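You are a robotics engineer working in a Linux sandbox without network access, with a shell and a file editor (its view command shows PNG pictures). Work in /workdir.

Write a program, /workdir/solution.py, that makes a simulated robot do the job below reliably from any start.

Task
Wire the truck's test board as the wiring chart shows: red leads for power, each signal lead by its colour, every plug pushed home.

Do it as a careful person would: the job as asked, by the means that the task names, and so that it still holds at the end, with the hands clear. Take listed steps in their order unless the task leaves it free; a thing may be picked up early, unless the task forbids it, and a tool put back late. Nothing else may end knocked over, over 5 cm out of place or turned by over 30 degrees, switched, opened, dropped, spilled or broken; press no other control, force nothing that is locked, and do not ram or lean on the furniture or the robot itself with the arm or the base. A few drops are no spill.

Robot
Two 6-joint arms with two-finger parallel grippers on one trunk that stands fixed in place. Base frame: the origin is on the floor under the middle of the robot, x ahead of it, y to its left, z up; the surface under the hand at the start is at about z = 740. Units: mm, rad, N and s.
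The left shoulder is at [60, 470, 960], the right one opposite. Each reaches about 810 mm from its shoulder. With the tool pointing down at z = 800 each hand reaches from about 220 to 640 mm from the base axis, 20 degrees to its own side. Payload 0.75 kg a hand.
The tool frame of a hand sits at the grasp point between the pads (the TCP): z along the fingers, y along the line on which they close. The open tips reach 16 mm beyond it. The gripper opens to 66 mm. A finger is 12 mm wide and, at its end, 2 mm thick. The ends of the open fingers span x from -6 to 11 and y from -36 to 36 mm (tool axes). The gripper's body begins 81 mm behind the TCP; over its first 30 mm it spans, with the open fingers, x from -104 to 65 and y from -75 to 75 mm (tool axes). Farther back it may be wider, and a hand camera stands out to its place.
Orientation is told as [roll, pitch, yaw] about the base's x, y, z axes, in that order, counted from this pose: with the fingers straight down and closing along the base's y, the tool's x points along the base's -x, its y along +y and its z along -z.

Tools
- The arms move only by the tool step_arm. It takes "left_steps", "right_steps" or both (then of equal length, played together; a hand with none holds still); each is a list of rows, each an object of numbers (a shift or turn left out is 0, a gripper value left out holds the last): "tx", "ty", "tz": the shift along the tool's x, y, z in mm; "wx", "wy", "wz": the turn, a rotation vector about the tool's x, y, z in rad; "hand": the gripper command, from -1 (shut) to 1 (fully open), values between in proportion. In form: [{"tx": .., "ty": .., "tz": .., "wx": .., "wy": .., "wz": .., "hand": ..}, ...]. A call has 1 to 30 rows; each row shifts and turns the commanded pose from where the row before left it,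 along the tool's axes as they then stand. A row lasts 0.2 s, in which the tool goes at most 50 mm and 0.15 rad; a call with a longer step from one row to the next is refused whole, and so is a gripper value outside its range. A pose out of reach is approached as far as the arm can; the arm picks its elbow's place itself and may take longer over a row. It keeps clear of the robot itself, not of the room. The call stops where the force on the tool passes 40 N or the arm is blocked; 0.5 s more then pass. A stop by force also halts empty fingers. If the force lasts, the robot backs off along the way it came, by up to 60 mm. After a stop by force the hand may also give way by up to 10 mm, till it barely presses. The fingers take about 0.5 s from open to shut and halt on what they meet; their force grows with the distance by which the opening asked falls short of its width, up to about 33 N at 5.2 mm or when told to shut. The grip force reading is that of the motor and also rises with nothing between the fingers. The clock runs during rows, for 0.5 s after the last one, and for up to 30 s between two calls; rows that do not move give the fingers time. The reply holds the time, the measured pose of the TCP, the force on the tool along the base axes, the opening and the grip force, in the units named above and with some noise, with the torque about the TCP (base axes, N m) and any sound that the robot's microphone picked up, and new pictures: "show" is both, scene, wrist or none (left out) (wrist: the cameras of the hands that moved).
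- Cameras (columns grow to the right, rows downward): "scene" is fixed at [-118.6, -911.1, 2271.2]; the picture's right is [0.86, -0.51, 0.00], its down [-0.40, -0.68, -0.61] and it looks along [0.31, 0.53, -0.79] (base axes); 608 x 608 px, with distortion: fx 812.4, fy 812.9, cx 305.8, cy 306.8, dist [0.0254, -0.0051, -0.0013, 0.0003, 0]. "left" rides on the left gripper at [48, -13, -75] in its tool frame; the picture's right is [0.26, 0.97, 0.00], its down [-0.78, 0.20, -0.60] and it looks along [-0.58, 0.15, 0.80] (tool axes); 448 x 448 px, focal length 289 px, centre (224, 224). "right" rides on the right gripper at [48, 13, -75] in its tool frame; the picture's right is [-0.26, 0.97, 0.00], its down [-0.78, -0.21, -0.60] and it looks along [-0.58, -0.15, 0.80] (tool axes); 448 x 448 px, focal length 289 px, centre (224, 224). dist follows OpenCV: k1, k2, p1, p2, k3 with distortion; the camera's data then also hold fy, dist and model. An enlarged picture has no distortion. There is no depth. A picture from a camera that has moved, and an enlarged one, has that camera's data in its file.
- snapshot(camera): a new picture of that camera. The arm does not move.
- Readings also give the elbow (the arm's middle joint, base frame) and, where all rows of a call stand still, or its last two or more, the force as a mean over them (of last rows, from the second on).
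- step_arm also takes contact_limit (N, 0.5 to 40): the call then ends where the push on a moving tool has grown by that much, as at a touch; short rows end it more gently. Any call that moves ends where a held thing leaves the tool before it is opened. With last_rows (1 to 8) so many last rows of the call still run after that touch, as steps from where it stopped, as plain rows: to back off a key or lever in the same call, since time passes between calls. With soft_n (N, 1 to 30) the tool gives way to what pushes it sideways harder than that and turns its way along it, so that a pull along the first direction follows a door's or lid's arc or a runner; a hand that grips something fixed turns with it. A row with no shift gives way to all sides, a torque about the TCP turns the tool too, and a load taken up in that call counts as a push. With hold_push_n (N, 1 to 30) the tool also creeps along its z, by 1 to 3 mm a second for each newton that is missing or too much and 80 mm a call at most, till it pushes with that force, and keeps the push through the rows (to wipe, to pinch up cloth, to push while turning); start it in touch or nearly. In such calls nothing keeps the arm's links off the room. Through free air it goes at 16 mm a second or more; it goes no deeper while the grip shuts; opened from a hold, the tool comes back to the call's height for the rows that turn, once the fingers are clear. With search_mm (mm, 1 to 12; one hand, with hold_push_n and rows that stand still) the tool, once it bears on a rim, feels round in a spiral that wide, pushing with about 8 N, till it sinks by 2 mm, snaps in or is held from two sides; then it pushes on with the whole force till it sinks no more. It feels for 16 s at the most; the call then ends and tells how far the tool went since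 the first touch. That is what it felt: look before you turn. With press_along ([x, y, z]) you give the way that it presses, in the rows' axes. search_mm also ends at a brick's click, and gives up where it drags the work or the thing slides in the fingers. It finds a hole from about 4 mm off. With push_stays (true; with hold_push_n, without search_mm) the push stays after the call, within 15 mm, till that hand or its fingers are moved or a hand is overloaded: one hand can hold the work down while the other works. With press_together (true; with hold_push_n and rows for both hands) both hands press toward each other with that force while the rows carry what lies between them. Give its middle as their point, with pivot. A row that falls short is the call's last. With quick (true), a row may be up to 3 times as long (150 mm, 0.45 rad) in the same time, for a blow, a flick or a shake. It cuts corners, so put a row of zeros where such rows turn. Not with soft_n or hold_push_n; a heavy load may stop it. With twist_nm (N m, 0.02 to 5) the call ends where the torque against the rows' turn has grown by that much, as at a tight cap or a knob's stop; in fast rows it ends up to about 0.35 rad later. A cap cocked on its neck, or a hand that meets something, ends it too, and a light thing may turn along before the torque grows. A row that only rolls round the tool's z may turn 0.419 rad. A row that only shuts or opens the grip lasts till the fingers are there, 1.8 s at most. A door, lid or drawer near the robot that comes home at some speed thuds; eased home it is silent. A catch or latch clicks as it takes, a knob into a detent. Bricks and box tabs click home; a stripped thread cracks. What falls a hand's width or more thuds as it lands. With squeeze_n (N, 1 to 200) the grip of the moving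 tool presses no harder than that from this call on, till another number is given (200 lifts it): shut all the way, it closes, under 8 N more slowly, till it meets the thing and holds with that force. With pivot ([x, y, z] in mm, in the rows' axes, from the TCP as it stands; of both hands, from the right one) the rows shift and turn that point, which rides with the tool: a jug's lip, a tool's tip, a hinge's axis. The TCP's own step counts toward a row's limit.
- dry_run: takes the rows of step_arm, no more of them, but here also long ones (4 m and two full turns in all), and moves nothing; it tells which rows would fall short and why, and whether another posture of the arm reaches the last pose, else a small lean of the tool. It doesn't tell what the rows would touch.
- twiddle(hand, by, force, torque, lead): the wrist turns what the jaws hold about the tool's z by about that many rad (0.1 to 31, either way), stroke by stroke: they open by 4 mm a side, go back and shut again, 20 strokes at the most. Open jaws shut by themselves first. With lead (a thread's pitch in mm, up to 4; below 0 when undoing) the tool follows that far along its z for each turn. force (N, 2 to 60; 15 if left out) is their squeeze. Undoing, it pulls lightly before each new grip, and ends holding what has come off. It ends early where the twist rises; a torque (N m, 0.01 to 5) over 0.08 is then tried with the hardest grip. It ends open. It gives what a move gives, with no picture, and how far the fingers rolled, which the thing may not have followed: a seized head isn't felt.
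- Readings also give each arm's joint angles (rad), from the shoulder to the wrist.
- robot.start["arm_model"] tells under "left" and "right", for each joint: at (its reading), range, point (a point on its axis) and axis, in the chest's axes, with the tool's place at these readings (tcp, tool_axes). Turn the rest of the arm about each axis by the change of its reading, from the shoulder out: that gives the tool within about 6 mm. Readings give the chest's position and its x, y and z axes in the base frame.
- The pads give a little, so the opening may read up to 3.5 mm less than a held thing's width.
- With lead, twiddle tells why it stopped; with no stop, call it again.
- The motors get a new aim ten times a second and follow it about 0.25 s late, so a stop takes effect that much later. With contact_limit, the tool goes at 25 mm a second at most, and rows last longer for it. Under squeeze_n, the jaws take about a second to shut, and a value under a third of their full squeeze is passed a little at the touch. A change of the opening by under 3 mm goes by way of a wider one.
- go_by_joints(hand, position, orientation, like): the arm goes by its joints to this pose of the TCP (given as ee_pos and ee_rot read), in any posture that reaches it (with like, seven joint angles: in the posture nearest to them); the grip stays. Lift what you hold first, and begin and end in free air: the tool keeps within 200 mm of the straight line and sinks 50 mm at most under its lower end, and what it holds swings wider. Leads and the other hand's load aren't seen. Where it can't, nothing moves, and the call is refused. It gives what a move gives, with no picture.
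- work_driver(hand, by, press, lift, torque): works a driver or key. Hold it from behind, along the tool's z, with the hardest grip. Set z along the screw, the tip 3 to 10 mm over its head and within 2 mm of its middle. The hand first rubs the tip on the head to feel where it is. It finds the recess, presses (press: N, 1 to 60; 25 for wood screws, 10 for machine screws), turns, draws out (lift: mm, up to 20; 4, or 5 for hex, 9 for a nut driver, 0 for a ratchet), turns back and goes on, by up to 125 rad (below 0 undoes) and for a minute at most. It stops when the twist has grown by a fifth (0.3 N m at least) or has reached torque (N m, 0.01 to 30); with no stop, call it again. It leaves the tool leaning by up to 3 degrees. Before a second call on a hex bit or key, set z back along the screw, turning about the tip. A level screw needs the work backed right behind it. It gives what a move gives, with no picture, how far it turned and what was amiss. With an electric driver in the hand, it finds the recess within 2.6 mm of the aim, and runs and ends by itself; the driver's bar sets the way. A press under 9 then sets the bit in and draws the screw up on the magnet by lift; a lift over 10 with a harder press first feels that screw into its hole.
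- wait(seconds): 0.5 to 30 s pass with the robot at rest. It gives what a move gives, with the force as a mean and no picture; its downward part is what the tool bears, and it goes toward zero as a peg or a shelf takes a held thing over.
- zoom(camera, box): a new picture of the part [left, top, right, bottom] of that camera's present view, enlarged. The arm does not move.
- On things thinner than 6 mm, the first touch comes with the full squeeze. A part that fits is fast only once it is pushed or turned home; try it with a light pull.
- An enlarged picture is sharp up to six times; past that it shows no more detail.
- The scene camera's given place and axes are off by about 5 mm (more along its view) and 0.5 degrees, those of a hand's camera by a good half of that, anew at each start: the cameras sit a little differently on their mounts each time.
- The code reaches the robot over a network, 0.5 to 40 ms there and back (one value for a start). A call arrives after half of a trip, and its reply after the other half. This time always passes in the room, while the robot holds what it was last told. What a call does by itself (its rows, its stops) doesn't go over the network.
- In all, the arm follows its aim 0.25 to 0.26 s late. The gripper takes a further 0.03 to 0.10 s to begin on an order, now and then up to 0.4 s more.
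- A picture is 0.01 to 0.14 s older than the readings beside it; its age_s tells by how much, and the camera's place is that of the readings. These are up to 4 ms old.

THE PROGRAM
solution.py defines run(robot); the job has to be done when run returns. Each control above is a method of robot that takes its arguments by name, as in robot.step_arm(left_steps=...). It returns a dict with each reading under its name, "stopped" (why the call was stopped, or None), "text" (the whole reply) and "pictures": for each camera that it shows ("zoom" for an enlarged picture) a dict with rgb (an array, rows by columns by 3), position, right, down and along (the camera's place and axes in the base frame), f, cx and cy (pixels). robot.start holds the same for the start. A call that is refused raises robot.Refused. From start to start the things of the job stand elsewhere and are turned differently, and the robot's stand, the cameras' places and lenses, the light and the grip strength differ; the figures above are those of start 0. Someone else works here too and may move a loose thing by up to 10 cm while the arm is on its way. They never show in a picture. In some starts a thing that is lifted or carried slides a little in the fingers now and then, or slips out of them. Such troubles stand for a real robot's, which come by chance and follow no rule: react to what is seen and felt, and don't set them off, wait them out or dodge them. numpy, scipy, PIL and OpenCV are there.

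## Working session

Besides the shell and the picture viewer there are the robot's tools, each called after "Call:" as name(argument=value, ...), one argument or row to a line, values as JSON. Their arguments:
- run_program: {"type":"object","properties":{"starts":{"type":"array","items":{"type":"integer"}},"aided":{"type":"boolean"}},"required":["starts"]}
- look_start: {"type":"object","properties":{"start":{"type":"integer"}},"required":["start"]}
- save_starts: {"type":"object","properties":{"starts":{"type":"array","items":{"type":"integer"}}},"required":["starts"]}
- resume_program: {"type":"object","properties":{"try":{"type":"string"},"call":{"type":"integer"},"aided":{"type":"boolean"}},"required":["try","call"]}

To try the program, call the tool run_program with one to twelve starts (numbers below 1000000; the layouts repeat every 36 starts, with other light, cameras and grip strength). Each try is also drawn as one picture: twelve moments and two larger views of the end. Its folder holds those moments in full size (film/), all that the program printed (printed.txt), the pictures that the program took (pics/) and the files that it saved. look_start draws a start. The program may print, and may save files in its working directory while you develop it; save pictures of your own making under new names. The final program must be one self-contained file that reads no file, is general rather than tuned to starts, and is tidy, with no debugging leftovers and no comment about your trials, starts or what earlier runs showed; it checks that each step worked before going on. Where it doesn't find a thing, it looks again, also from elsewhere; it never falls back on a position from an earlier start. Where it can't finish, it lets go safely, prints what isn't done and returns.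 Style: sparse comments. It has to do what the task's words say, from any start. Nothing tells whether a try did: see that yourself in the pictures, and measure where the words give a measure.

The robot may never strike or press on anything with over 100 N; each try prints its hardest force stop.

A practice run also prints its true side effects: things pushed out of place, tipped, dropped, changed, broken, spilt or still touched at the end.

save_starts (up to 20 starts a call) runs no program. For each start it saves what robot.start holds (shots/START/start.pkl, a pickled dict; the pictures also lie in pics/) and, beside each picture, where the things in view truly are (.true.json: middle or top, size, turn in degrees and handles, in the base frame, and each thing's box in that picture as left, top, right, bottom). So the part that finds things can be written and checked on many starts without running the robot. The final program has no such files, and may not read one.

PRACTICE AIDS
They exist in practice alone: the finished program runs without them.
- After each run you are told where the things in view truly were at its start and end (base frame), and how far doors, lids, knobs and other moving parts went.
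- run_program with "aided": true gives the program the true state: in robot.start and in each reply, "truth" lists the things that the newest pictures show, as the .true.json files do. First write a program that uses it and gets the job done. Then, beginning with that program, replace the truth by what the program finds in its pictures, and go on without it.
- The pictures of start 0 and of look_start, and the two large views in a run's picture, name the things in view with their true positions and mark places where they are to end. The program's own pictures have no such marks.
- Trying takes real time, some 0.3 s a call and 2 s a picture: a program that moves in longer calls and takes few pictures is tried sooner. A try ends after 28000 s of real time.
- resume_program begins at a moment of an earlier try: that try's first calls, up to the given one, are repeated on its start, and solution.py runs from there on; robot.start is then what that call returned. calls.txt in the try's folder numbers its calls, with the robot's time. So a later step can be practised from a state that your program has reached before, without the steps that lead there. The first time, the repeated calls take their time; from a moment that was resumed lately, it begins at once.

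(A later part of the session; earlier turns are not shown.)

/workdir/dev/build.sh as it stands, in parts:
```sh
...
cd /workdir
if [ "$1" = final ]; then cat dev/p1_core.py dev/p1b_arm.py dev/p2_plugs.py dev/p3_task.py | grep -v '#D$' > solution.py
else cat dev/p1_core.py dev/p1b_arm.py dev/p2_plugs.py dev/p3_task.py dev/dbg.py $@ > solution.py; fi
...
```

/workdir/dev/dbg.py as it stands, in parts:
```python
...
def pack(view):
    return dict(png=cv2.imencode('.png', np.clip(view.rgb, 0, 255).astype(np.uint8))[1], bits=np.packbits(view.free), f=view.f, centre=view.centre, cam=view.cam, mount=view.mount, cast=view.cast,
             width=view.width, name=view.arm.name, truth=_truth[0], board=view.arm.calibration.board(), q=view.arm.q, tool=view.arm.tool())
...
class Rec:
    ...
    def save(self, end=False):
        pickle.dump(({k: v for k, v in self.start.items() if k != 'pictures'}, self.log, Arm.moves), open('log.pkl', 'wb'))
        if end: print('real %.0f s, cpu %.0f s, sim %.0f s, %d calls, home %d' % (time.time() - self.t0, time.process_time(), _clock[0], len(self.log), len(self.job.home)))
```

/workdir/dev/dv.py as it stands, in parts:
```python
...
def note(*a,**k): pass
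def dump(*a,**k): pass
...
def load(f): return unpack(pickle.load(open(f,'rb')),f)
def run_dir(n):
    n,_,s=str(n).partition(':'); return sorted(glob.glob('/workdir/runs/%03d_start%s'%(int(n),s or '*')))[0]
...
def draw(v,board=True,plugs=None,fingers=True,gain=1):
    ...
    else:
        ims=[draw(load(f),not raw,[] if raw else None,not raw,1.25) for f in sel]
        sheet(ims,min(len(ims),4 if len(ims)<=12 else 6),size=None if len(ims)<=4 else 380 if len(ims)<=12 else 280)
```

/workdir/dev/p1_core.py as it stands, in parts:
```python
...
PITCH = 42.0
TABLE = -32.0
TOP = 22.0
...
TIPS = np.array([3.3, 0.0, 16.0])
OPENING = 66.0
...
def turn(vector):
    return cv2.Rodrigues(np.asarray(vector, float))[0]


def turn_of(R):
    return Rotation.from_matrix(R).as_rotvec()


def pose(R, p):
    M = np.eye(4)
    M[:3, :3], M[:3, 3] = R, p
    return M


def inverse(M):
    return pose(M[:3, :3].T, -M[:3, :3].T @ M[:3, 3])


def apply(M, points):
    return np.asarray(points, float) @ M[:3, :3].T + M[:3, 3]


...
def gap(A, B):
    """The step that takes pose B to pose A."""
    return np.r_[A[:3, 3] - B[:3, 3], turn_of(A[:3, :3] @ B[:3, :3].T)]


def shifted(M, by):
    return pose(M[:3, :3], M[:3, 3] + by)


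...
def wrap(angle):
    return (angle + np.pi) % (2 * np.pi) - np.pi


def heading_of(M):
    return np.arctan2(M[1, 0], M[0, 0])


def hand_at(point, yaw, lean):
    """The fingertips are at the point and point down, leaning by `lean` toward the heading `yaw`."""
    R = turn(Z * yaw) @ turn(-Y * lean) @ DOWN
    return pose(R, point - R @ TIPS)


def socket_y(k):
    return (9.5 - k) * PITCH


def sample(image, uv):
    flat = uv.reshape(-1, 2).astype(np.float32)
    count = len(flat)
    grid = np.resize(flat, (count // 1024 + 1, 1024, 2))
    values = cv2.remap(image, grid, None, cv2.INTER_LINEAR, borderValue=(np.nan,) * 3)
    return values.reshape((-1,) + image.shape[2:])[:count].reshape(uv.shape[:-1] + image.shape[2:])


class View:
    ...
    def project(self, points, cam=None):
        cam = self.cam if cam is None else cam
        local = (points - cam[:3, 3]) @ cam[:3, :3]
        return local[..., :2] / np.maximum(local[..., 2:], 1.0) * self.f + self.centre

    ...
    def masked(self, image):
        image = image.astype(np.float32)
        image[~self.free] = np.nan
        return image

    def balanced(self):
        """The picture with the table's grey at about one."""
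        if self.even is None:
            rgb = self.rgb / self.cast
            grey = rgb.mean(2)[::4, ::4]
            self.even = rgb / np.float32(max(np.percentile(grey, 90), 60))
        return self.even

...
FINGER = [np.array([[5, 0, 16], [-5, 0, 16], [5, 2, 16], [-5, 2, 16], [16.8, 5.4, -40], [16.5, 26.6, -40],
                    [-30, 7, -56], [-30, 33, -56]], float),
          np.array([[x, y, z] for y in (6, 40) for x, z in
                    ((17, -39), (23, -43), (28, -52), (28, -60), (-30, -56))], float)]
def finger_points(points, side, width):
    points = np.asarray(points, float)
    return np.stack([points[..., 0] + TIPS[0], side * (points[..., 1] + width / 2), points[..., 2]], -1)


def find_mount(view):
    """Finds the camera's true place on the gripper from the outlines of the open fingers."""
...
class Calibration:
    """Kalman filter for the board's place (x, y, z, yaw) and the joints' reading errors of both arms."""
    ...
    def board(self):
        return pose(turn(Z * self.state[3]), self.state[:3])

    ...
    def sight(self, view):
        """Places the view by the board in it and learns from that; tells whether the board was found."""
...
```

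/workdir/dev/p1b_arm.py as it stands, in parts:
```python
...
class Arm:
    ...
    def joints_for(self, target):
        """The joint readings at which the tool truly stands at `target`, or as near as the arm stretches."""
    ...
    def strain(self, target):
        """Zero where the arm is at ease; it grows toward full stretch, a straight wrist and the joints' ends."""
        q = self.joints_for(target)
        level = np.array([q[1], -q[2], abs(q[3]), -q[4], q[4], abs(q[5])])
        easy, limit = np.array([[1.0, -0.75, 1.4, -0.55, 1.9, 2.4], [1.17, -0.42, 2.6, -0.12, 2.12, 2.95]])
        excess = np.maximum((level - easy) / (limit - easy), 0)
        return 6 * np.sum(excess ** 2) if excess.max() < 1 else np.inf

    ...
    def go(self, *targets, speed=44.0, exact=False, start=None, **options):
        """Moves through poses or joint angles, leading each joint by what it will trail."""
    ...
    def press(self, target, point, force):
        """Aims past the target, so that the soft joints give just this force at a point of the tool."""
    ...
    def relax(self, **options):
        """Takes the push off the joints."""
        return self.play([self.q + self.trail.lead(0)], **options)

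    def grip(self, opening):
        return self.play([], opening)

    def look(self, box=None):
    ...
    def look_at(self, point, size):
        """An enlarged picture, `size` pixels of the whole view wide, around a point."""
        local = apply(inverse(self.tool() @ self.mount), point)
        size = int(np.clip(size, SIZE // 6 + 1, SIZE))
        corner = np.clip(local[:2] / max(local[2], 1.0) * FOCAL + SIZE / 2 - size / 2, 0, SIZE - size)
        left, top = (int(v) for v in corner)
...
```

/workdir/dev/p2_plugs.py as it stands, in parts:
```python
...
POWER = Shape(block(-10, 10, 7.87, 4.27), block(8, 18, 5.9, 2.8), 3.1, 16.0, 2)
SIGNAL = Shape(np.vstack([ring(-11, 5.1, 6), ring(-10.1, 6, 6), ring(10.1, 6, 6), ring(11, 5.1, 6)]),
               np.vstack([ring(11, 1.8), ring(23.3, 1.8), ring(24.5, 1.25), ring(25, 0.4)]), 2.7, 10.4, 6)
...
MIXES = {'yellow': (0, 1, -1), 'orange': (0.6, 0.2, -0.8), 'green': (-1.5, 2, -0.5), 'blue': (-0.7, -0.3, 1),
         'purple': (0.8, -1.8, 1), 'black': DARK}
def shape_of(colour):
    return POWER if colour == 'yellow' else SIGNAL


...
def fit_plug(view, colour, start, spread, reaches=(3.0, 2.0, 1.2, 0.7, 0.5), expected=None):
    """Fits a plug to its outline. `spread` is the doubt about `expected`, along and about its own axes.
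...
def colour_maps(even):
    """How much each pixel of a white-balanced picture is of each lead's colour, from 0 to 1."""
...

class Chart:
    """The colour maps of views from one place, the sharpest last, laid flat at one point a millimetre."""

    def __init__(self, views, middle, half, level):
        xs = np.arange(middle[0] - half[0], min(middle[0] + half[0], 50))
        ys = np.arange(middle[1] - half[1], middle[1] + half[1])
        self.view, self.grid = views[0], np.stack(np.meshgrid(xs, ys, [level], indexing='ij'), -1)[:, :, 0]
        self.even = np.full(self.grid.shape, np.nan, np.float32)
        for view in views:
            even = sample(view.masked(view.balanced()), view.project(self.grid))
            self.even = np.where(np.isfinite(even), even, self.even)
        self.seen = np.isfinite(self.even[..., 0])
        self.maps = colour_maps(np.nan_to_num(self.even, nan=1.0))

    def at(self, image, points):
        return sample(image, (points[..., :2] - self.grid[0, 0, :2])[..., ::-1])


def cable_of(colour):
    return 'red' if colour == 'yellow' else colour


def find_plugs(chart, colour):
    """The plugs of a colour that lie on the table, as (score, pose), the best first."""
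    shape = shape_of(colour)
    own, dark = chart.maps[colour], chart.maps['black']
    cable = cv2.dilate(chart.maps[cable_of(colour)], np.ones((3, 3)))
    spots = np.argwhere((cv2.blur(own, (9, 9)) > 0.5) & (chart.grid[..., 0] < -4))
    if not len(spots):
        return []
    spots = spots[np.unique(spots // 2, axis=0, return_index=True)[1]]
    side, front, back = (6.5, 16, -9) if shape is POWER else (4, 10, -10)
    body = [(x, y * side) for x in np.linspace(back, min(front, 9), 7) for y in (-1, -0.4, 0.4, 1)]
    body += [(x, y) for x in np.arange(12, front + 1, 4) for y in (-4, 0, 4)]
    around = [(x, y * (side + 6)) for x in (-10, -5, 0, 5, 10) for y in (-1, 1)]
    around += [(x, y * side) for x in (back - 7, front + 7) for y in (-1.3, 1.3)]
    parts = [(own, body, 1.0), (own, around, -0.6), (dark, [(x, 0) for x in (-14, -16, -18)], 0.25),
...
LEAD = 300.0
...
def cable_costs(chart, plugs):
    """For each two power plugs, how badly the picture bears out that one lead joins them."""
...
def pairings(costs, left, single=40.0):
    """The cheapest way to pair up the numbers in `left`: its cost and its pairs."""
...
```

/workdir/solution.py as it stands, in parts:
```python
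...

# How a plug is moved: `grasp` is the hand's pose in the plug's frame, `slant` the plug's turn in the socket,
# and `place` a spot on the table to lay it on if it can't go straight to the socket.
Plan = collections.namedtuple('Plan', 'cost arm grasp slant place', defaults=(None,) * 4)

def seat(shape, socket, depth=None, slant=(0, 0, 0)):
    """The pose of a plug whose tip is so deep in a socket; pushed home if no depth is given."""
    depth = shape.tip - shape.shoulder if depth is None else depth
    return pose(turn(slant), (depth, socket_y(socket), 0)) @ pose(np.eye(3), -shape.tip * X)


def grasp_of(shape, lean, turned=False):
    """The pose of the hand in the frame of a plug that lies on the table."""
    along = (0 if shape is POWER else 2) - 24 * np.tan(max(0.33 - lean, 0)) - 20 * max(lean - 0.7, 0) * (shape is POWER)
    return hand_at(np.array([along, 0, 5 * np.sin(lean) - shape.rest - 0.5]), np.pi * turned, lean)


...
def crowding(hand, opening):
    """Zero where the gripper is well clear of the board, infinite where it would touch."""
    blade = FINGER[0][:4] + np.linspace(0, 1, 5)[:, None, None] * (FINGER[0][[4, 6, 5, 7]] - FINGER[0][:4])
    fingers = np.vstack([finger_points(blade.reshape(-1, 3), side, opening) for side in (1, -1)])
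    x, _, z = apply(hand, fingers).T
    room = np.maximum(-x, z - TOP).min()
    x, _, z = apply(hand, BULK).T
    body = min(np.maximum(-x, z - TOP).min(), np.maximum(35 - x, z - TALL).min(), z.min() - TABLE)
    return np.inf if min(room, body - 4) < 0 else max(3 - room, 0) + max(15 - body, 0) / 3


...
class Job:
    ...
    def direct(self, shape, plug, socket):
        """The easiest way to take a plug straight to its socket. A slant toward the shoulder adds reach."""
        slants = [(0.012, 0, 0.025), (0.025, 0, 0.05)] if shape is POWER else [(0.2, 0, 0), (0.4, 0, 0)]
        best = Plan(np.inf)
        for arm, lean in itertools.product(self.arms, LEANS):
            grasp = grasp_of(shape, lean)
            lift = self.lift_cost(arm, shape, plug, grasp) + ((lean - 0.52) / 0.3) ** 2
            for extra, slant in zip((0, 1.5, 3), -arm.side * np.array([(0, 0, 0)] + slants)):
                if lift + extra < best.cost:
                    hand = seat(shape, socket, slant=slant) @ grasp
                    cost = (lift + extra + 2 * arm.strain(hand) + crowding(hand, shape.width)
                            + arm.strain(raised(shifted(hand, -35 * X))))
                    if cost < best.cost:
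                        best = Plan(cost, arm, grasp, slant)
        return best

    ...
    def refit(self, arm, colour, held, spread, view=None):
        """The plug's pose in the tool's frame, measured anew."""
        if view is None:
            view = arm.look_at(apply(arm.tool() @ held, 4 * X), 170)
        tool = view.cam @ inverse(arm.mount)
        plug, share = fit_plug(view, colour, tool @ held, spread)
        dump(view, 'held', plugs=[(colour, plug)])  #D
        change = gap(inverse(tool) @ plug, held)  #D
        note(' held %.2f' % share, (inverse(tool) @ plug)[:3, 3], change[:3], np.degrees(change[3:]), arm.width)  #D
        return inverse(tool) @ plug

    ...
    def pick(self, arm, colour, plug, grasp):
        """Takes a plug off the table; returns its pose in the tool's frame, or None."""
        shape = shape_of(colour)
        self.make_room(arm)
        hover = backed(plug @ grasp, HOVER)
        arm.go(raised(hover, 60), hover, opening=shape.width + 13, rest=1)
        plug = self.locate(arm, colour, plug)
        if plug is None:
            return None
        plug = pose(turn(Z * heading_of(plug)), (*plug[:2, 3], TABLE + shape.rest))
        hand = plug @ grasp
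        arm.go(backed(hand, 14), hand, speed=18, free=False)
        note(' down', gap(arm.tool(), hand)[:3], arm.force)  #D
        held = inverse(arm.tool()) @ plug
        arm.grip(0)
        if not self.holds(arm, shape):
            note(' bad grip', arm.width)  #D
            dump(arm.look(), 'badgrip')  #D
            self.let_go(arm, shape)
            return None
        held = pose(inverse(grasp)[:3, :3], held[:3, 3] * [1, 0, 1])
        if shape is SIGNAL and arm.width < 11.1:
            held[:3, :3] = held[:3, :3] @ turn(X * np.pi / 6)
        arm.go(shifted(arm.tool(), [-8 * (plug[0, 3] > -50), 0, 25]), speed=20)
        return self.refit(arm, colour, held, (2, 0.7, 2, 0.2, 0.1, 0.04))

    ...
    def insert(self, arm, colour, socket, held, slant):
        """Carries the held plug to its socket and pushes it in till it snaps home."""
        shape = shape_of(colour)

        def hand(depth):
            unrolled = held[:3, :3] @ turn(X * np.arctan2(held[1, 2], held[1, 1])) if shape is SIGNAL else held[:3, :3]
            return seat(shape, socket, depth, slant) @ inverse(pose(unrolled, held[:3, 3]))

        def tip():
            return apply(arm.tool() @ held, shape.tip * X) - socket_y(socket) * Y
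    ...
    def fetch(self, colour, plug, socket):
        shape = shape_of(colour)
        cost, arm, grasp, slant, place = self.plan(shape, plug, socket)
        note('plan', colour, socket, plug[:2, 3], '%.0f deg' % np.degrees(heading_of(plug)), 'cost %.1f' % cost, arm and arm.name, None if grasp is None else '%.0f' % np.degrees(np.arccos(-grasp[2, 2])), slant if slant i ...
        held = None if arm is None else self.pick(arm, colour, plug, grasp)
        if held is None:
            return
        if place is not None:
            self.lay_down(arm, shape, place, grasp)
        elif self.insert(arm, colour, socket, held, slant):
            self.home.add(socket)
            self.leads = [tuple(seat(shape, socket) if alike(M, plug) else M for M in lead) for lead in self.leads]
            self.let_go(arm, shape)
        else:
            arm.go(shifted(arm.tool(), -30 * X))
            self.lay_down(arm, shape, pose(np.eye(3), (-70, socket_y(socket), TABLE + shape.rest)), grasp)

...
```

```bash
cd /workdir; python3 - <<'E'
p='dev/p2_plugs.py'; s=open(p).read()
s=s.replace('''    def at(self, image, points):
        return sample(image, (points[..., :2] - self.grid[0, 0, :2])[..., ::-1])
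''','''    def at(self, image, points):
        return sample(image, (points[..., :2] - self.grid[0, 0, :2])[..., ::-1])

    def shows(self, plug, margin):
        points = apply(plug, patch((-22 - margin, 18 + margin), (-8 - margin, 8 + margin), 4))
        return np.nan_to_num(self.at(self.seen.astype(np.float32), points)).min() > 0.5
''')
s=s.replace('''class Chart:''','''def patch(xs, ys, step):
    return np.array([(x, y, 0) for x in np.arange(xs[0], xs[1] + 0.1, step) for y in np.arange(ys[0], ys[1] + 0.1, step)])


class Chart:''')
s=s.replace('''    spots = np.argwhere((cv2.blur(own, (9, 9)) > 0.5) & (chart.grid[..., 0] < -4))
''','''    on_table = (np.abs(chart.grid[..., :2] - (-160, 0)) < (152, 500)).all(-1)
    spots = np.argwhere((cv2.blur(own, (9, 9)) > 0.5) & on_table)
''')
open(p,'w').write(s)
E
cat > dev/p3_task.py <<'E'


# ---------------------------------------------------------------- planning

WIRING = [('yellow', 0, 3), ('yellow', 1, 5), ('yellow', 2, 4), ('yellow', 6, 8), ('yellow', 7, 9),
          ('black', 10, 13), ('purple', 11, 12), ('blue', 14, 17), ('green', 15, 18), ('orange', 16, 19)]
COLOUR_AT = {k: colour for colour, *sockets in WIRING for k in sockets}
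PARTNER = {k: a + b - k for _, a, b in WIRING for k in (a, b)}
STATIONS = (-330, -110, 110, 330)
LEANS = np.radians(np.arange(5, 51, 5))
TALL = 75.0
HOVER = 50.0
CARRY = 35.0
BULK = np.array([(x, y, z) for x in (-104, -60, -20, 20, 65) for y in (-75, -38, 0, 38, 75) for z in (-81, -111)], float)


# How a plug is moved: `grasp` is the hand's pose in the plug's frame, `slant` the plug's turn in the socket,
# and `place` a spot on the table to lay it on instead.
Plan = collections.namedtuple('Plan', 'cost arm grasp slant place', defaults=(None,) * 4)


class Plug:
    def __init__(self, colour, pose):
        self.colour, self.shape, self.pose = colour, shape_of(colour), pose
        self.mate = self.socket = None
        self.clutter = self.troubles = self.shifts = 0


def seat(shape, socket, depth=None, slant=(0, 0, 0)):
    """The pose of a plug whose tip is so deep in a socket; pushed home if no depth is given."""
    depth = shape.tip - shape.shoulder if depth is None else depth
    return pose(turn(slant), (depth, socket_y(socket), 0)) @ pose(np.eye(3), -shape.tip * X)


def lying(shape, x, y, heading):
    return pose(turn(Z * heading), (x, y, TABLE + shape.rest))


def grasp_of(shape, lean, turned=False):
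    """The pose of the hand in the frame of a plug that lies on the table."""
    along = (-1 if shape is POWER else 1) - 22 * np.tan(max(0.33 - lean, 0)) - 20 * max(lean - 0.7, 0) * (shape is POWER)
    return hand_at(np.array([along, 0, 5 * np.sin(lean) - shape.rest]), np.pi * turned, lean)


def backed(hand, by):
    return shifted(hand, -by * hand[:3, 2])


def raised(hand, level=CARRY):
    return shifted(hand, max(level - apply(hand, TIPS)[2], 0) * Z)


def crowding(hand, opening):
    """Zero where the gripper is well clear of the board, infinite where it would touch."""
    blade = FINGER[0][:4] + np.linspace(0, 1, 5)[:, None, None] * (FINGER[0][[4, 6, 5, 7]] - FINGER[0][:4])
    fingers = np.vstack([finger_points(blade.reshape(-1, 3), side, opening) for side in (1, -1)])
    x, _, z = apply(hand, fingers).T
    room = np.maximum(-x, z - TOP).min()
    x, _, z = apply(hand, BULK).T
    body = min(np.maximum(-x, z - TOP).min(), np.maximum(35 - x, z - TALL).min(), z.min() - TABLE)
    return np.inf if min(room, body - 4) < 0 else max(3 - room, 0) + max(15 - body, 0) / 3


def alike(A, B):
    return np.linalg.norm((A - B)[:2, 3]) < 12 and abs(wrap(heading_of(A) - heading_of(B))) < 0.5


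def under_loop(points, a, b):
    """Tells which points the lead between two sockets will cover or enclose."""
    middle, half = socket_y((a + b) / 2), abs(a - b) * PITCH / 2
    return np.abs(points[..., 0] / 178) ** 3 + np.abs((points[..., 1] - middle) / (half + 22)) ** 3 < 1


def to_segment(point, a, b):
    along = np.clip(((point - a) * (b - a)).sum(-1) / (((b - a) ** 2).sum(-1) + 1e-6), 0, 1)
    return np.linalg.norm(a + along[..., None] * (b - a) - point, axis=-1)


def clutter_at(chart, plug):
    """How much other cable lies beside a plug or, worse, on it."""
    others = [name for name in chart.maps if name != plug.colour]
    side = plug.shape.width / 2
    flanks = np.vstack([patch((-9, 9), (side + 3, side + 9), 1.5), patch((-9, 9), (-side - 9, -side - 3), 1.5)])
    beside = np.max([chart.at(image, apply(plug.pose, flanks)) for image in chart.maps.values()], 0)
    above = np.max([chart.at(chart.maps[name], apply(plug.pose, patch((-6, 9), (3 - side, side - 3), 1))) for name in others], 0)
    return 15 * np.nan_to_num(beside).mean() + 50 * np.nan_to_num(above).mean()


# ---------------------------------------------------------------- the job

class Job:
    def __init__(self, robot):
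        self.calibration = Calibration()
        self.arms = [Arm(robot, name, self.calibration) for name in ('left', 'right')]
        self.home, self.loose, self.parked, self.chart = {}, [], set(), None

    def park(self, arm):
        if arm not in self.parked:
            arm.go(raised(arm.tool(), 80), hand_at(np.array([-240, arm.side * 400, 230]), 0, 0), opening=OPENING)
            self.parked.add(arm)

    def make_room(self, arm):
        for other in self.arms:
            if other is not arm:
                self.park(other)
        self.parked.discard(arm)

    # -- looking

    def find_board(self):
        for arm in self.arms:
            arm.mount = find_mount(arm.look([60, 100, 388, 428]))[0]
        for x, y, lean in ((-170, 150, 0.25), (-120, 200, 0.25), (-230, 120, 0.3)):
            seen = []
            for arm in self.arms:
                arm.go(hand_at(np.array([x, arm.side * y, 210]), -0.26 * arm.side, lean), exact=True)
                view = arm.look()
                seen.append(self.calibration.sight(view) and self.calibration.sight(arm.look([112, 112, 336, 336])))
                chart = Chart([view], (-110, view.cam[1, 3]), (100, 200), TABLE)
                white = np.nanmedian(sample(view.masked(view.rgb), view.project(chart.grid[::4, ::4])), (0, 1))
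                arm.cast = white / white.mean()
            if all(seen):
                return True
        return False

    def survey(self, y):
        """Charts the table around y from high above and brings the list of plugs up to date."""
        y = np.clip(y, -350, 350)
        arm = min(self.arms, key=lambda arm: 100 * (arm in self.parked) - arm.side * y)
        self.make_room(arm)
        arm.go(raised(arm.tool(), 80), hand_at(np.array([-320, y, 345]), -0.26 * arm.side, 0.12), opening=OPENING, rest=1)
        views = [arm.look([0, 0, 244, 244]), arm.look([204, 0, 448, 244])]
        seen = [view for view in views if self.calibration.sight(view)]
        for view in views:
            view.cam = (seen or views)[-1].cam
        self.chart = Chart(views, (-175, y), (225, 350), TABLE + 5)
        self.check_seats(views)
        for colour in MIXES:
            self.list_plugs(colour)
        self.pair_up()
        dump(views[0], 'survey', seen=len(seen), more=[pack(views[1])], plugs=[(p.colour, p.pose) for p in self.loose], pairs=[(p.pose, p.mate.pose) for p in self.loose if p.mate], home=list(self.home))  #D
        note('survey %.0f' % y, len(seen), ' '.join(p.colour[:3] + '(%.0f,%.0f,%.0f|%.1f)' % (*p.pose[:2, 3], np.degrees(heading_of(p.pose)), p.clutter) for p in self.loose if self.chart.shows(p.pose, 0)))  #D

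    def check_seats(self, views):
        """Forgets plugs that are no longer in their sockets."""
        for socket, plug in list(self.home.items()):
            part = patch((-22, -14), (-1, 1), 1) if plug.colour == 'black' else patch((-8, 4), (-2, 2), 2) + 3 * Z
            for view in views:
                even = sample(view.masked(view.balanced()), view.project(apply(plug.pose, part)))
                if np.isfinite(even).all() and colour_maps(even)[plug.colour].mean() < 0.25:
                    note('EMPTY', socket, colour_maps(even)[plug.colour].mean())  #D
                    self.home.pop(socket, None)

    def list_plugs(self, colour):
        before = [plug for plug in self.loose if plug.colour == colour]
        found = []
        for _, M in find_plugs(self.chart, colour):
            if self.chart.shows(M, 0):
                plug = next((plug for plug in before if alike(plug.pose, M) and plug not in found), Plug(colour, M))
                plug.pose = M
                plug.clutter = clutter_at(self.chart, plug)
                found.append(plug)
        hidden = [plug for plug in before if not self.chart.shows(plug.pose, 8)
                  and all(np.linalg.norm((plug.pose - other.pose)[:2, 3]) > 12 for other in found)]
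        count = sum(COLOUR_AT[k] == colour and k not in self.home for k in COLOUR_AT)
        self.loose = [plug for plug in self.loose if plug.colour != colour] + (found + hidden)[:count]

    def pair_up(self):
        """Finds which plugs share a lead: red ones by their cables and by what was known before."""
        plugs = self.loose + [plug for k, plug in self.home.items() if PARTNER[k] not in self.home]
        reds = [plug for plug in plugs if plug.shape is POWER]
        shown = [k for k, plug in enumerate(reds) if self.chart.shows(plug.pose, 0)]
        costs = np.full((len(reds), len(reds)), 55.0)
        if len(shown) > 1:
            costs[np.ix_(shown, shown)] = cable_costs(self.chart, [reds[k].pose for k in shown])
        for (i, a), (j, b) in itertools.permutations(enumerate(reds), 2):
            along, across, _ = apply(inverse(a.pose), b.pose[:3, 3])
            loose = (a.socket is None) + (b.socket is None)
            abreast = loose == 2 and abs(along) < 8 and 34 < abs(across) < 50 and a.pose[:3, 0] @ b.pose[:3, 0] > 0.96
            costs[i, j] -= 25 * (a.mate is b) + 10 * abreast
            costs[i, j] += 100 * (not loose or np.hypot(along, across) > LEAD + 50)
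        for plug in plugs:
            plug.mate = next((other for other in plugs if other.colour == plug.colour != 'yellow' and other is not plug), None)
        pairs = pairings(costs, range(len(reds)))[1]
        for i, j in pairs:
            reds[i].mate, reds[j].mate = reds[j], reds[i]
        note(' pairs', [(round(reds[i].pose[1, 3]), round(reds[j].pose[1, 3]), round(costs[i, j])) for i, j in pairs]) if shown else 0  #D

    # -- choosing

    def blockers(self, plug, socket):
        """The plugs of other leads that lie where this lead will hang."""
        return [other for other in self.loose if other not in (plug, plug.mate) and other.shifts < 2
                and under_loop(other.pose[:3, 3], socket, PARTNER[socket])]

    def effort(self, plug, socket):
        mate, partner = plug.mate, PARTNER[socket]
        mouth = np.array([-30, socket_y(socket), 0])
        cost = plug.clutter + 4 * plug.troubles + np.linalg.norm(plug.pose[:3, 3] - mouth) / 100
        if partner in self.home:
            return cost - 100
        own, goal = apply(inverse(mate.pose), [plug.pose[:3, 3], mouth])[:, 1]
        cost += 3 * (goal * np.sign(own) < 15) + ((plug.pose[1, 3] > mate.pose[1, 3]) != (socket < partner))
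        cost += max(np.linalg.norm(mate.pose[:3, 3] - mouth) - 220, 0) / 15
        return cost + mate.clutter / 2 + sum(6 + other.clutter / 2 for other in self.blockers(plug, socket))

    def choose(self):
        """The plug to move next and its socket, which is None if the plug is only in the way."""
        options = []
        for plug, socket in itertools.product(self.loose, COLOUR_AT):
            if plug.colour == COLOUR_AT[socket] and socket not in self.home and plug.troubles < 6:
                if plug.mate is not None and plug.mate.socket == (PARTNER[socket] if PARTNER[socket] in self.home else None):
                    options.append((self.effort(plug, socket), plug, socket))
        if not options:
            return None, None
        _, plug, socket = min(options, key=lambda option: option[0])
        blockers = self.blockers(plug, socket)
        if blockers:
            return min(blockers, key=lambda other: other.clutter + 4 * other.troubles), None
        return plug, socket

    def spots(self, plug, aside):
        """Free places for a plug, as (cost, pose), the best first; if it is put aside, clear of all loops to come."""
        chart, origin = self.chart, plug.pose[:3, 3]
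        grid = np.array(list(itertools.product(np.arange(-285, -50, 15), origin[1] + np.arange(-210, 211, 15),
                                               (-1.1, -0.55, 0, 0.55, 1.1))))
        grid = grid[np.abs(grid[:, 1]) < 470]
        places, headings = grid[:, :2], grid[:, 2]
        taken = np.maximum(np.max(list(chart.maps.values()), 0), ~chart.seen).astype(np.float32)
        cost = headings ** 2
        for weight, part in ((40, patch((-12, 12), (-18, 18), 3)), (20, patch((-36, 28), (-28, 28), 4))):
            offsets = np.array([turn(Z * heading)[:2] @ part.T for heading in headings[:5]]).transpose(0, 2, 1)
            points = places[:, None] + np.tile(offsets, (len(grid) // 5, 1, 1))
            cost += weight * np.nan_to_num(chart.at(cv2.blur(taken, (4, 4)), points), nan=1.0).mean(1)
        bend = apply(plug.pose, -150 * X)[:2]
        reach = places - bend
        cost += ((np.linalg.norm(reach, axis=1) - 130) / 45) ** 2
        cost += (wrap(headings - np.arctan2(reach[:, 1], reach[:, 0])) / 0.9) ** 2
        for other in self.loose:
            if other is not plug:
                cost += 4 * (to_segment(other.pose[:2, 3], bend, places) < 22)
        if plug.mate is not None:
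            span = np.maximum(np.linalg.norm(places - plug.mate.pose[:2, 3], axis=1) - 210, 0)
            cost += span / (10 if plug.mate.socket is None else 1)
        for _, a, b in WIRING if aside else ():
            cost += 25 * under_loop(places, a, b) * (a not in self.home or b not in self.home)
        return [(cost[k], lying(plug.shape, *grid[k])) for k in np.argsort(cost)[:40]]

    def lift_cost(self, arm, shape, plug, grasp):
        hand = plug @ grasp
        from_trunk = np.linalg.norm(apply(self.calibration.board() @ hand, BULK)[:, :2], axis=1).min()
        return (arm.strain(hand) + arm.strain(backed(hand, HOVER)) / 2 + crowding(hand, shape.width + 10)
                + max(130 - from_trunk, 0) ** 2 / 200)

    def direct(self, shape, plug, socket):
        """The easiest way to take a plug straight to its socket. A slant toward the shoulder adds reach."""
        slants = [(0.012, 0, 0.025), (0.025, 0, 0.05)] if shape is POWER else [(0.2, 0, 0), (0.4, 0, 0)]
        best = Plan(np.inf)
        for arm, lean in itertools.product(self.arms, LEANS):
            grasp = grasp_of(shape, lean)
            lift = self.lift_cost(arm, shape, plug, grasp) + ((lean - 0.52) / 0.3) ** 2
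            for extra, slant in zip((0, 1.5, 3), -arm.side * np.array([(0, 0, 0)] + slants)):
                if lift + extra < best.cost:
                    hand = seat(shape, socket, slant=slant) @ grasp
                    cost = (lift + extra + 2 * arm.strain(hand) + crowding(hand, shape.width)
                            + arm.strain(raised(shifted(hand, -35 * X))))
                    if cost < best.cost:
                        best = Plan(cost, arm, grasp, slant)
        return best

    def plan(self, plug, socket):
        shape = plug.shape
        best = Plan(np.inf) if socket is None else self.direct(shape, plug.pose, socket)
        if best.cost < 10:
            return best
        lifts = [(self.lift_cost(arm, shape, plug.pose, grasp) + abs(lean - 0.3) + 0.5 * (arm in self.parked), arm, grasp)
                 for arm in self.arms for lean in LEANS[::2]
                 for grasp in (grasp_of(shape, lean), grasp_of(shape, lean, True))]
        for onward, place in self.spots(plug, socket is None):
            if socket is not None and onward + 6 < best.cost:
                onward += 6 + self.direct(shape, place, socket).cost
            elif socket is not None:
                break
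            for lift, arm, grasp in lifts:
                if onward + lift < best.cost:
                    cost = onward + lift + self.lift_cost(arm, shape, place, grasp)
                    if cost < best.cost:
                        best = Plan(cost, arm, grasp, place=place)
        return best

    # -- handling

    def locate(self, arm, plug):
        """Finds a plug again from close by; tells whether it still lies as planned."""
        view = arm.look()
        self.calibration.sight(view)
        found = find_plugs(Chart([view], plug.pose[:2, 3], (65, 65), TABLE + plug.shape.rest), plug.colour)
        found = [M for _, M in found if np.linalg.norm((M - plug.pose)[:2, 3]) < 16]
        if not found:
            dump(view, 'gone', plugs=[(plug.colour, plug.pose)])  #D
            note(' GONE')  #D
            return False
        planned, plug.pose = plug.pose, fit_plug(view, plug.colour, found[0], (3, 3, 0.7, 0.15, 0.1, 0.2))[0]
        dump(view, 'hover', plugs=[(plug.colour, plug.pose)])  #D
        note(' hover', plug.pose[:3, 3], np.degrees(turn_of(plug.pose[:3, :3])))  #D
        return abs(wrap(heading_of(planned) - heading_of(plug.pose))) < 0.5

    def holds(self, arm, shape):
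        return shape.width - 2.0 < arm.width < shape.width + (0.9 if shape is SIGNAL else -0.3)

    def refit(self, arm, plug, held, spread, view):
        """The plug's pose in the tool's frame, measured anew."""
        tool = view.cam @ inverse(arm.mount)
        M, share = fit_plug(view, plug.colour, tool @ held, spread)
        dump(view, 'held', plugs=[(plug.colour, M)], prior=tool @ held)  #D
        change = gap(inverse(tool) @ M, held)  #D
        note(' held %.2f' % share, (inverse(tool) @ M)[:3, 3], change[:3], np.degrees(change[3:]), arm.width)  #D
        return inverse(tool) @ M if share > 0.4 else held

    def let_go(self, arm, shape):
        arm.relax()
        arm.grip(shape.width + 10)
        arm.go(backed(arm.tool(), 40))

    def pick(self, arm, plug, grasp):
        """Takes a plug off the table; returns its pose in the tool's frame, or None."""
        shape, opening = plug.shape, plug.shape.width + 10
        self.make_room(arm)
        hover = backed(plug.pose @ grasp, HOVER)
        if not arm.go(raised(arm.tool(), 60), raised(hover, 60), hover, opening=opening, exact=True):
            return None
        if not self.locate(arm, plug):
            return None
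        arm.go(backed(lying(shape, *plug.pose[:2, 3], heading_of(plug.pose)) @ grasp, 17), speed=12, exact=True)
        view = arm.look_at(plug.pose[:3, 3], 170)
        found, share = fit_plug(view, plug.colour, plug.pose, (2.5, 2.5, 2, 0.2, 0.1, 0.1))
        dump(view, 'close', plugs=[(plug.colour, found)])  #D
        note(' close %.2f' % share, found[:3, 3], np.degrees(turn_of(found[:3, :3])))  #D
        if share < 0.4:
            return None
        level = lying(shape, *found[:2, 3], heading_of(found))
        level[2, 3] += np.clip(found[2, 3] - level[2, 3], -2, 4)
        for rise in (0, 4):
            hand = shifted(level @ grasp, rise * Z)
            arm.go(hand, speed=5)
            note(' down', gap(arm.tool(), hand)[:3], arm.force)  #D
            held = inverse(arm.tool()) @ found
            arm.grip(0)
            if self.holds(arm, shape):
                break
            note(' BAD GRIP', arm.width)  #D
            dump(arm.look(), 'badgrip')  #D
            arm.grip(opening)
        else:
            self.let_go(arm, shape)
            return None
        held = pose(inverse(grasp)[:3, :3], held[:3, 3] * [1, 0, 1])
        if shape is SIGNAL and arm.width < 9.8:
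            held[:3, :3] = held[:3, :3] @ turn(X * np.pi / 6)
        arm.go(shifted(arm.tool(), [-8 * (found[0, 3] > -50), 0, 25]), speed=20)
        return held

    def lay_down(self, arm, plug, place, grasp, held):
        hand = place @ grasp
        hand = shifted(hand, np.clip(place[2, 3] - (hand @ held)[2, 3], 0.5, 8) * Z)
        if arm.go(raised(arm.tool()), raised(hand), shifted(hand, 12 * Z), speed=35, exact=True):
            arm.go(hand, speed=6)
        else:
            arm.go(shifted(arm.tool(), (hand - arm.tool())[2, 3] * Z), speed=12)
        plug.pose = arm.tool() @ held
        self.let_go(arm, plug.shape)

    def insert(self, arm, plug, socket, held, slant):
        """Carries the held plug to its socket and pushes it in till it snaps home."""
        shape = plug.shape

        def hand(depth):
            unrolled = held[:3, :3] @ turn(X * np.arctan2(held[1, 2], held[1, 1])) if shape is SIGNAL else held[:3, :3]
            return seat(shape, socket, depth, slant) @ inverse(pose(unrolled, held[:3, 3]))

        def tip():
            return apply(arm.tool() @ held, shape.tip * X) - socket_y(socket) * Y

        if not arm.go(raised(arm.tool()), raised(hand(-30)), hand(-20), hand(-12), speed=35, exact=True):
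            return False
        for attempt in range(4):
            if not self.holds(arm, shape):
                note(' DROPPED', arm.width)  #D
                return False
            seen = self.calibration.sight(arm.look())
            view = arm.look_at(seat(shape, socket, -4)[:3, 3], 190)
            seen = seen, self.calibration.sight(view)
            held = self.refit(arm, plug, held, (1.5, 0.5, 1.5, 0.15, 0.08, 0.02), view)
            note(' front', seen, tip(), 'crowd %.1f' % crowding(hand(shape.tip - shape.shoulder), shape.width))  #D
            near, inside = arm.joints_for(hand(-4)), arm.joints_for(hand(2))
            run_up = near - np.where(inside > near, 0.008, -0.008)
            arm.go(hand(-8), run_up, near, hand(-2.5), speed=6, exact=True)
            note(' pre', tip())  #D
            arm.heard = ''
            arm.go(run_up, near, inside, speed=5)
            note(' try', tip(), arm.force)  #D
            for force in (3, 6, 9, 12, 15, 18, 21):
                if 'snap' in arm.heard or force > 9 and tip()[0] < 2:
                    break
                arm.press(hand(max(tip()[0], 0) + 2), apply(held, shape.tip * X), force * X)
                note(' push', force, tip(), arm.force, arm.heard)  #D
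            if 'snap' in arm.heard:
                return True
            dump(arm.look_at(seat(shape, socket, 0)[:3, 3], 190), 'stuck', plugs=[(plug.colour, arm.tool() @ held)])  #D
            arm.relax()
            arm.go(hand(-16), hand(-12), speed=8, exact=True)
        return False

    def move(self, plug, socket):
        """Plugs a plug in or lays it elsewhere; tells whether that went as planned."""
        cost, arm, grasp, slant, place = self.plan(plug, socket)
        note('PLAN', plug.colour, socket, plug.pose[:2, 3], '%.0f deg' % np.degrees(heading_of(plug.pose)), 'cost %.1f' % cost, arm and arm.name, None if grasp is None else 'lean %.0f' % np.degrees(np.arccos(-grasp[2, 2])), '' if slant is None else slant * 57, '' if place is None else np.r_[place[:2, 3], np.degrees(heading_of(place))])  #D
        held = None if arm is None else self.pick(arm, plug, grasp)
        if held is None:
            return False
        if place is not None:
            plug.shifts += 1
            self.lay_down(arm, plug, place, grasp, held)
            return True
        if self.insert(arm, plug, socket, held, slant):
            plug.pose, plug.socket, self.home[socket] = seat(plug.shape, socket), socket, plug
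            self.loose.remove(plug)
            self.let_go(arm, plug.shape)
            note('HOME', socket)  #D
            return True
        if self.holds(arm, plug.shape):
            self.lay_down(arm, plug, plug.pose, grasp, held)
        else:
            self.let_go(arm, plug.shape)
        return False

    def wire(self):
        for y in STATIONS:
            self.survey(y)
        fresh, searches = True, 0
        for _ in range(45):
            plug, socket = self.choose()
            for _ in range(3):
                if plug is None or fresh and self.chart.shows(plug.pose, 8):
                    break
                self.survey(plug.pose[1, 3] if socket is None else 0.75 * plug.pose[1, 3] + 0.25 * socket_y(socket))
                fresh, (plug, socket) = True, self.choose()
            if plug is not None:
                plug.troubles += not self.move(plug, socket)
                fresh = False
                self.arms[0].robot.save()  #D
                continue
            done = len(self.home) == len(COLOUR_AT)
            for y in STATIONS[::-1 if self.arms[1] in self.parked else 1]:
                self.survey(y + 40 * (searches % 3 - (searches > 0)))
            fresh, searches = True, searches + 1
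            if done and len(self.home) == len(COLOUR_AT) or searches > 3:
                return


def run(robot):
    cv2.setNumThreads(1)
    robot = Rec(robot)  #D
    job = Job(robot)
    robot.job = job  #D
    if job.find_board():
        job.wire()
    else:
        print('The board was not found.')
    for arm in job.arms:
        job.park(arm)
    for colour, a, b in WIRING:
        if a not in job.home or b not in job.home:
            print(f'Not done: the {cable_of(colour)} lead between sockets {a + 1} and {b + 1}, counted from the left.')
    robot.save(True)  #D
E
python3 - <<'E'
p='/workdir/dev/dv.py'; s=open(p).read()
s=s.replace("ims=[draw(load(f),not raw","ims=[draw(load(f),not raw")
open(p,'w').write(s)
E
cat > dev/o7.py <<'E'
# offline check of listing / choosing on the saved surveys
from dv import *
import time
st,log,mv=pickle.load(open(run_dir(15)+'/log.pkl','rb'))
class Rb: pass
r=Rb(); r.start=st
for s in range(12):
    j=Job(r); t=time.time()
    for v in views('16:%d'%s,'survey')[-2:]:
        j.calibration.state[:3]=v.board[:3,3]
        j.chart=Chart(v.all[1:],(-175,v.cam[1,3]),(225,350),TABLE+5)
        for c in MIXES: j.list_plugs(c)
        j.pair_up()
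    print(s,' '.join(p.colour[:3]+'(%.0f,%.0f,%.0f|%.1f)'%(*p.pose[:2,3],np.degrees(heading_of(p.pose)),p.clutter) for p in j.loose))
    p,k=j.choose(); t1=time.time(); pl=j.plan(p,k)
    print('   ',p.colour,p.pose[:2,3],k,pl.cost,None if pl.place is None else (pl.place[:2,3],heading_of(pl.place)),'%.1f %.1f'%(t1-t,time.time()-t1))
E
cd dev; python3 o7.py
```

```text
0 yel(-60,421,-10|0.2) yel(-44,159,0|0.0) yel(-46,117,0|0.0) yel(-20,221,0|0.0) yel(-20,263,0|0.0) yel(-68,379,-10|0.0) yel(-52,71,-10|0.0) yel(-86,223,-40|2.3) yel(-112,189,-30|2.1) ora(-176,-291,0|0.0) ora(-174,-249,0|0.0) gre(-98,-151,0|2.4) gre(-94,-109,0|0.0) blu(-36,-55,0|0.8) pur(-96,-407,-30|0.0) pur(-116,-443,-30|0.0) bla(-40,-181,-20|0.0) bla(-28,-139,-10|0.5)
    yellow [-52.    70.69] None 1.9212516990006345 (array([-225.  ,  -49.31]), np.float64(-1.1)) 2.0 0.1
1 yel(-150,177,0|3.9) yel(-68,309,20|0.0) yel(-52,269,20|0.0) yel(-152,219,0|0.0) yel(-50,171,-10|0.0) yel(-40,213,-10|0.0) ora(-84,-314,30|0.0) ora(-62,-348,30|0.0) gre(-76,-198,0|0.0) gre(-76,-240,0|0.0) blu(-24,33,0|0.0) pur(-88,-440,-30|0.0) pur(-68,-404,-30|0.0) bla(-42,-62,40|0.0) bla(-18,-98,30|0.0)
    yellow [-52.   269.41] 3 0.0777809094240799 None 1.3 0.0
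2 yel(-56,73,0|0.0) yel(-172,235,10|0.0) yel(-156,199,10|0.0) yel(-56,115,0|0.0) yel(-156,367,20|0.0) yel(-170,133,-20|3.2) yel(-166,407,20|0.0) yel(-18,221,30|0.2) yel(-38,257,30|0.0) yel(-176,95,-20|0.0) ora(-74,-350,-10|0.0) ora(-66,-308,-10|0.0) gre(-134,-156,-10|2.0) gre(-126,-116,-10|0.0) blu(-82,-70,10|0.0) blu(-171,-79,10|0.0) pur(-86,-402,30|0.0) bla(-44,-168,-20|0.0) bla(-32,-128,-20|0.0)
    yellow [-56.   115.42] 7 2.090018313784313 None 2.0 0.0
3 yel(-160,382,-20|0.0) yel(-32,244,-20|0.0) yel(-60,140,-20|0.0) yel(-172,342,-20|0.0) yel(-76,102,-20|0.0) yel(-18,282,-20|0.4) yel(-48,368,30|0.0) yel(-28,332,30|0.0) ora(-54,-355,10|0.0) ora(-62,-313,10|0.0) gre(-16,-215,-30|0.0) gre(-36,-253,-30|0.0) pur(-130,-373,20|2.9) pur(-114,-413,20|0.0) bla(-160,-239,-20|0.0) bla(-144,-199,-20|1.9)
    yellow [-60.   139.93] 6 0.3247113295659882 None 1.6 0.0
4 yel(-156,186,0|0.0) yel(-156,228,0|0.0) yel(-58,370,0|0.0) yel(-36,142,0|0.0) yel(-34,100,0|0.0) yel(-56,328,0|0.0) ora(-158,-217,10|2.4) ora(-150,-259,10|2.2) gre(-94,-213,-10|0.0) gre(-88,-173,-10|0.0) pur(-18,-345,-30|0.0) pur(-40,-381,-30|0.0) bla(-44,-137,-10|0.0) bla(-34,-95,-10|0.0)
    yellow [-36. 142.] 6 0.00014390206452123192 None 1.2 0.0
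5 yel(-100,209,10|1.9) yel(-106,251,10|0.0) yel(-16,391,20|0.0) yel(-30,167,0|0.0) yel(-34,211,0|0.0) yel(-46,43,-30|0.0) yel(-22,77,-30|0.0) ora(-74,-314,-30|0.0) ora(-56,-276,-30|0.0) gre(-108,-168,0|2.0) gre(-106,-210,0|0.1) pur(-56,-402,-10|0.0) pur(-46,-362,-10|0.0) bla(-36,-104,20|0.0) bla(-24,-144,20|0.0)
    black [ -24.   -144.25] 13 1.4548984728173928 None 1.2 0.0
6 yel(-84,217,0|0.0) yel(-104,163,20|0.0) yel(-52,375,20|0.0) yel(-88,123,20|0.3) yel(-14,269,20|0.1) yel(-82,261,0|3.4) yel(-70,413,20|0.0) yel(-28,309,20|0.0) ora(-178,-287,30|0.0) ora(-160,-325,30|0.2) blu(-30,65,0|0.0) pur(-120,-417,30|0.0) pur(-142,-381,30|0.0) bla(-46,-247,30|0.0) bla(-24,-283,30|0.0)
    black [ -46.   -246.98] 13 1.6278826985289052 None 1.4 0.0
7 yel(-54,338,30|0.0) yel(-164,180,40|0.0) yel(-190,212,40|2.5) yel(-76,374,30|0.0) yel(-76,112,-20|0.0) yel(-82,458,10|0.0) yel(-64,152,-20|0.0) ora(-70,-280,-30|0.0) ora(-94,-316,-40|0.0) gre(-148,-108,-20|3.3) gre(-162,-148,-20|0.0) pur(-54,-368,10|0.0) bla(-26,-134,-30|0.1) bla(-48,-170,-30|0.0)
    yellow [-64.   151.59] 6 0.38134795325010734 None 1.2 0.0
8 yel(-180,306,10|0.0) yel(-72,212,-10|0.0) yel(-36,140,20|0.0) yel(-174,264,10|2.0) yel(-24,100,20|0.2) yel(-68,254,-10|0.0) ora(-168,-312,-10|0.0) ora(-162,-270,-10|0.0) gre(-134,-182,0|0.4) gre(-134,-140,0|0.0) pur(-102,-448,0|0.0) pur(-100,-406,0|0.0) bla(-72,-224,0|0.0) bla(-72,-184,0|0.0)
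    yellow [-36.   139.71] 6 3.412046303718399 None 1.1 0.0
9 yel(-74,-84,20|0.0) yel(-168,291,0|0.0) yel(-170,333,0|2.2) yel(-130,207,-10|0.0) yel(-124,249,-10|0.0) yel(-86,143,-10|0.0) yel(-96,101,-10|0.0) yel(-22,323,30|0.0) yel(-46,357,30|0.0) ora(-58,-258,40|0.0) ora(-32,-292,40|0.0) gre(-88,-128,-10|0.0) gre(-94,-170,-10|0.0) blu(-40,41,-20|0.0) blu(-28,81,-20|0.0) pur(-38,-398,10|0.0) bla(-168,-162,10|0.3) bla(-166,-206,0|0.0)
    purple [ -38.   -397.61] None 4.091275159335881 (array([-180.  , -292.61]), np.float64(1.1)) 1.4 0.0
10 yel(-64,391,-40|0.5) yel(-92,357,-40|0.7) yel(-98,251,-10|2.1) yel(-108,207,-10|1.9) yel(-16,269,20|0.1) yel(-66,107,-30|0.0) yel(-30,309,20|0.0) yel(-44,143,-30|0.0) ora(-146,-310,-20|0.0) ora(-136,-270,-20|0.0) gre(-34,-132,30|0.0) gre(-54,-96,30|0.0) blu(-28,57,-10|0.2) pur(-146,-434,-30|0.0) pur(-126,-398,-30|0.0) bla(-78,-224,10|0.0) bla(-90,-182,10|0.4)
    blue [-28.    57.25] None 1.8364170789239396 (array([-195.  ,  -47.75]), np.float64(-1.1)) 1.5 0.1
11 yel(-154,230,-30|0.0) yel(-58,322,-20|0.0) yel(-72,182,20|0.0) yel(-176,194,-30|0.0) yel(-186,400,-10|0.0) yel(-54,144,20|0.0) yel(-74,284,-20|0.0) yel(-192,360,-10|1.5) ora(-58,-337,-20|0.0) ora(-44,-297,-20|0.0) gre(-104,-121,20|2.6) gre(-90,-161,20|0.0) blu(-42,-49,10|0.0) blu(-32,-91,10|0.1) bla(-38,-249,-20|0.0) bla(-20,-211,-20|0.0)
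    orange [ -44.   -296.81] 16 0.45477598175417744 None 1.6 0.0
```

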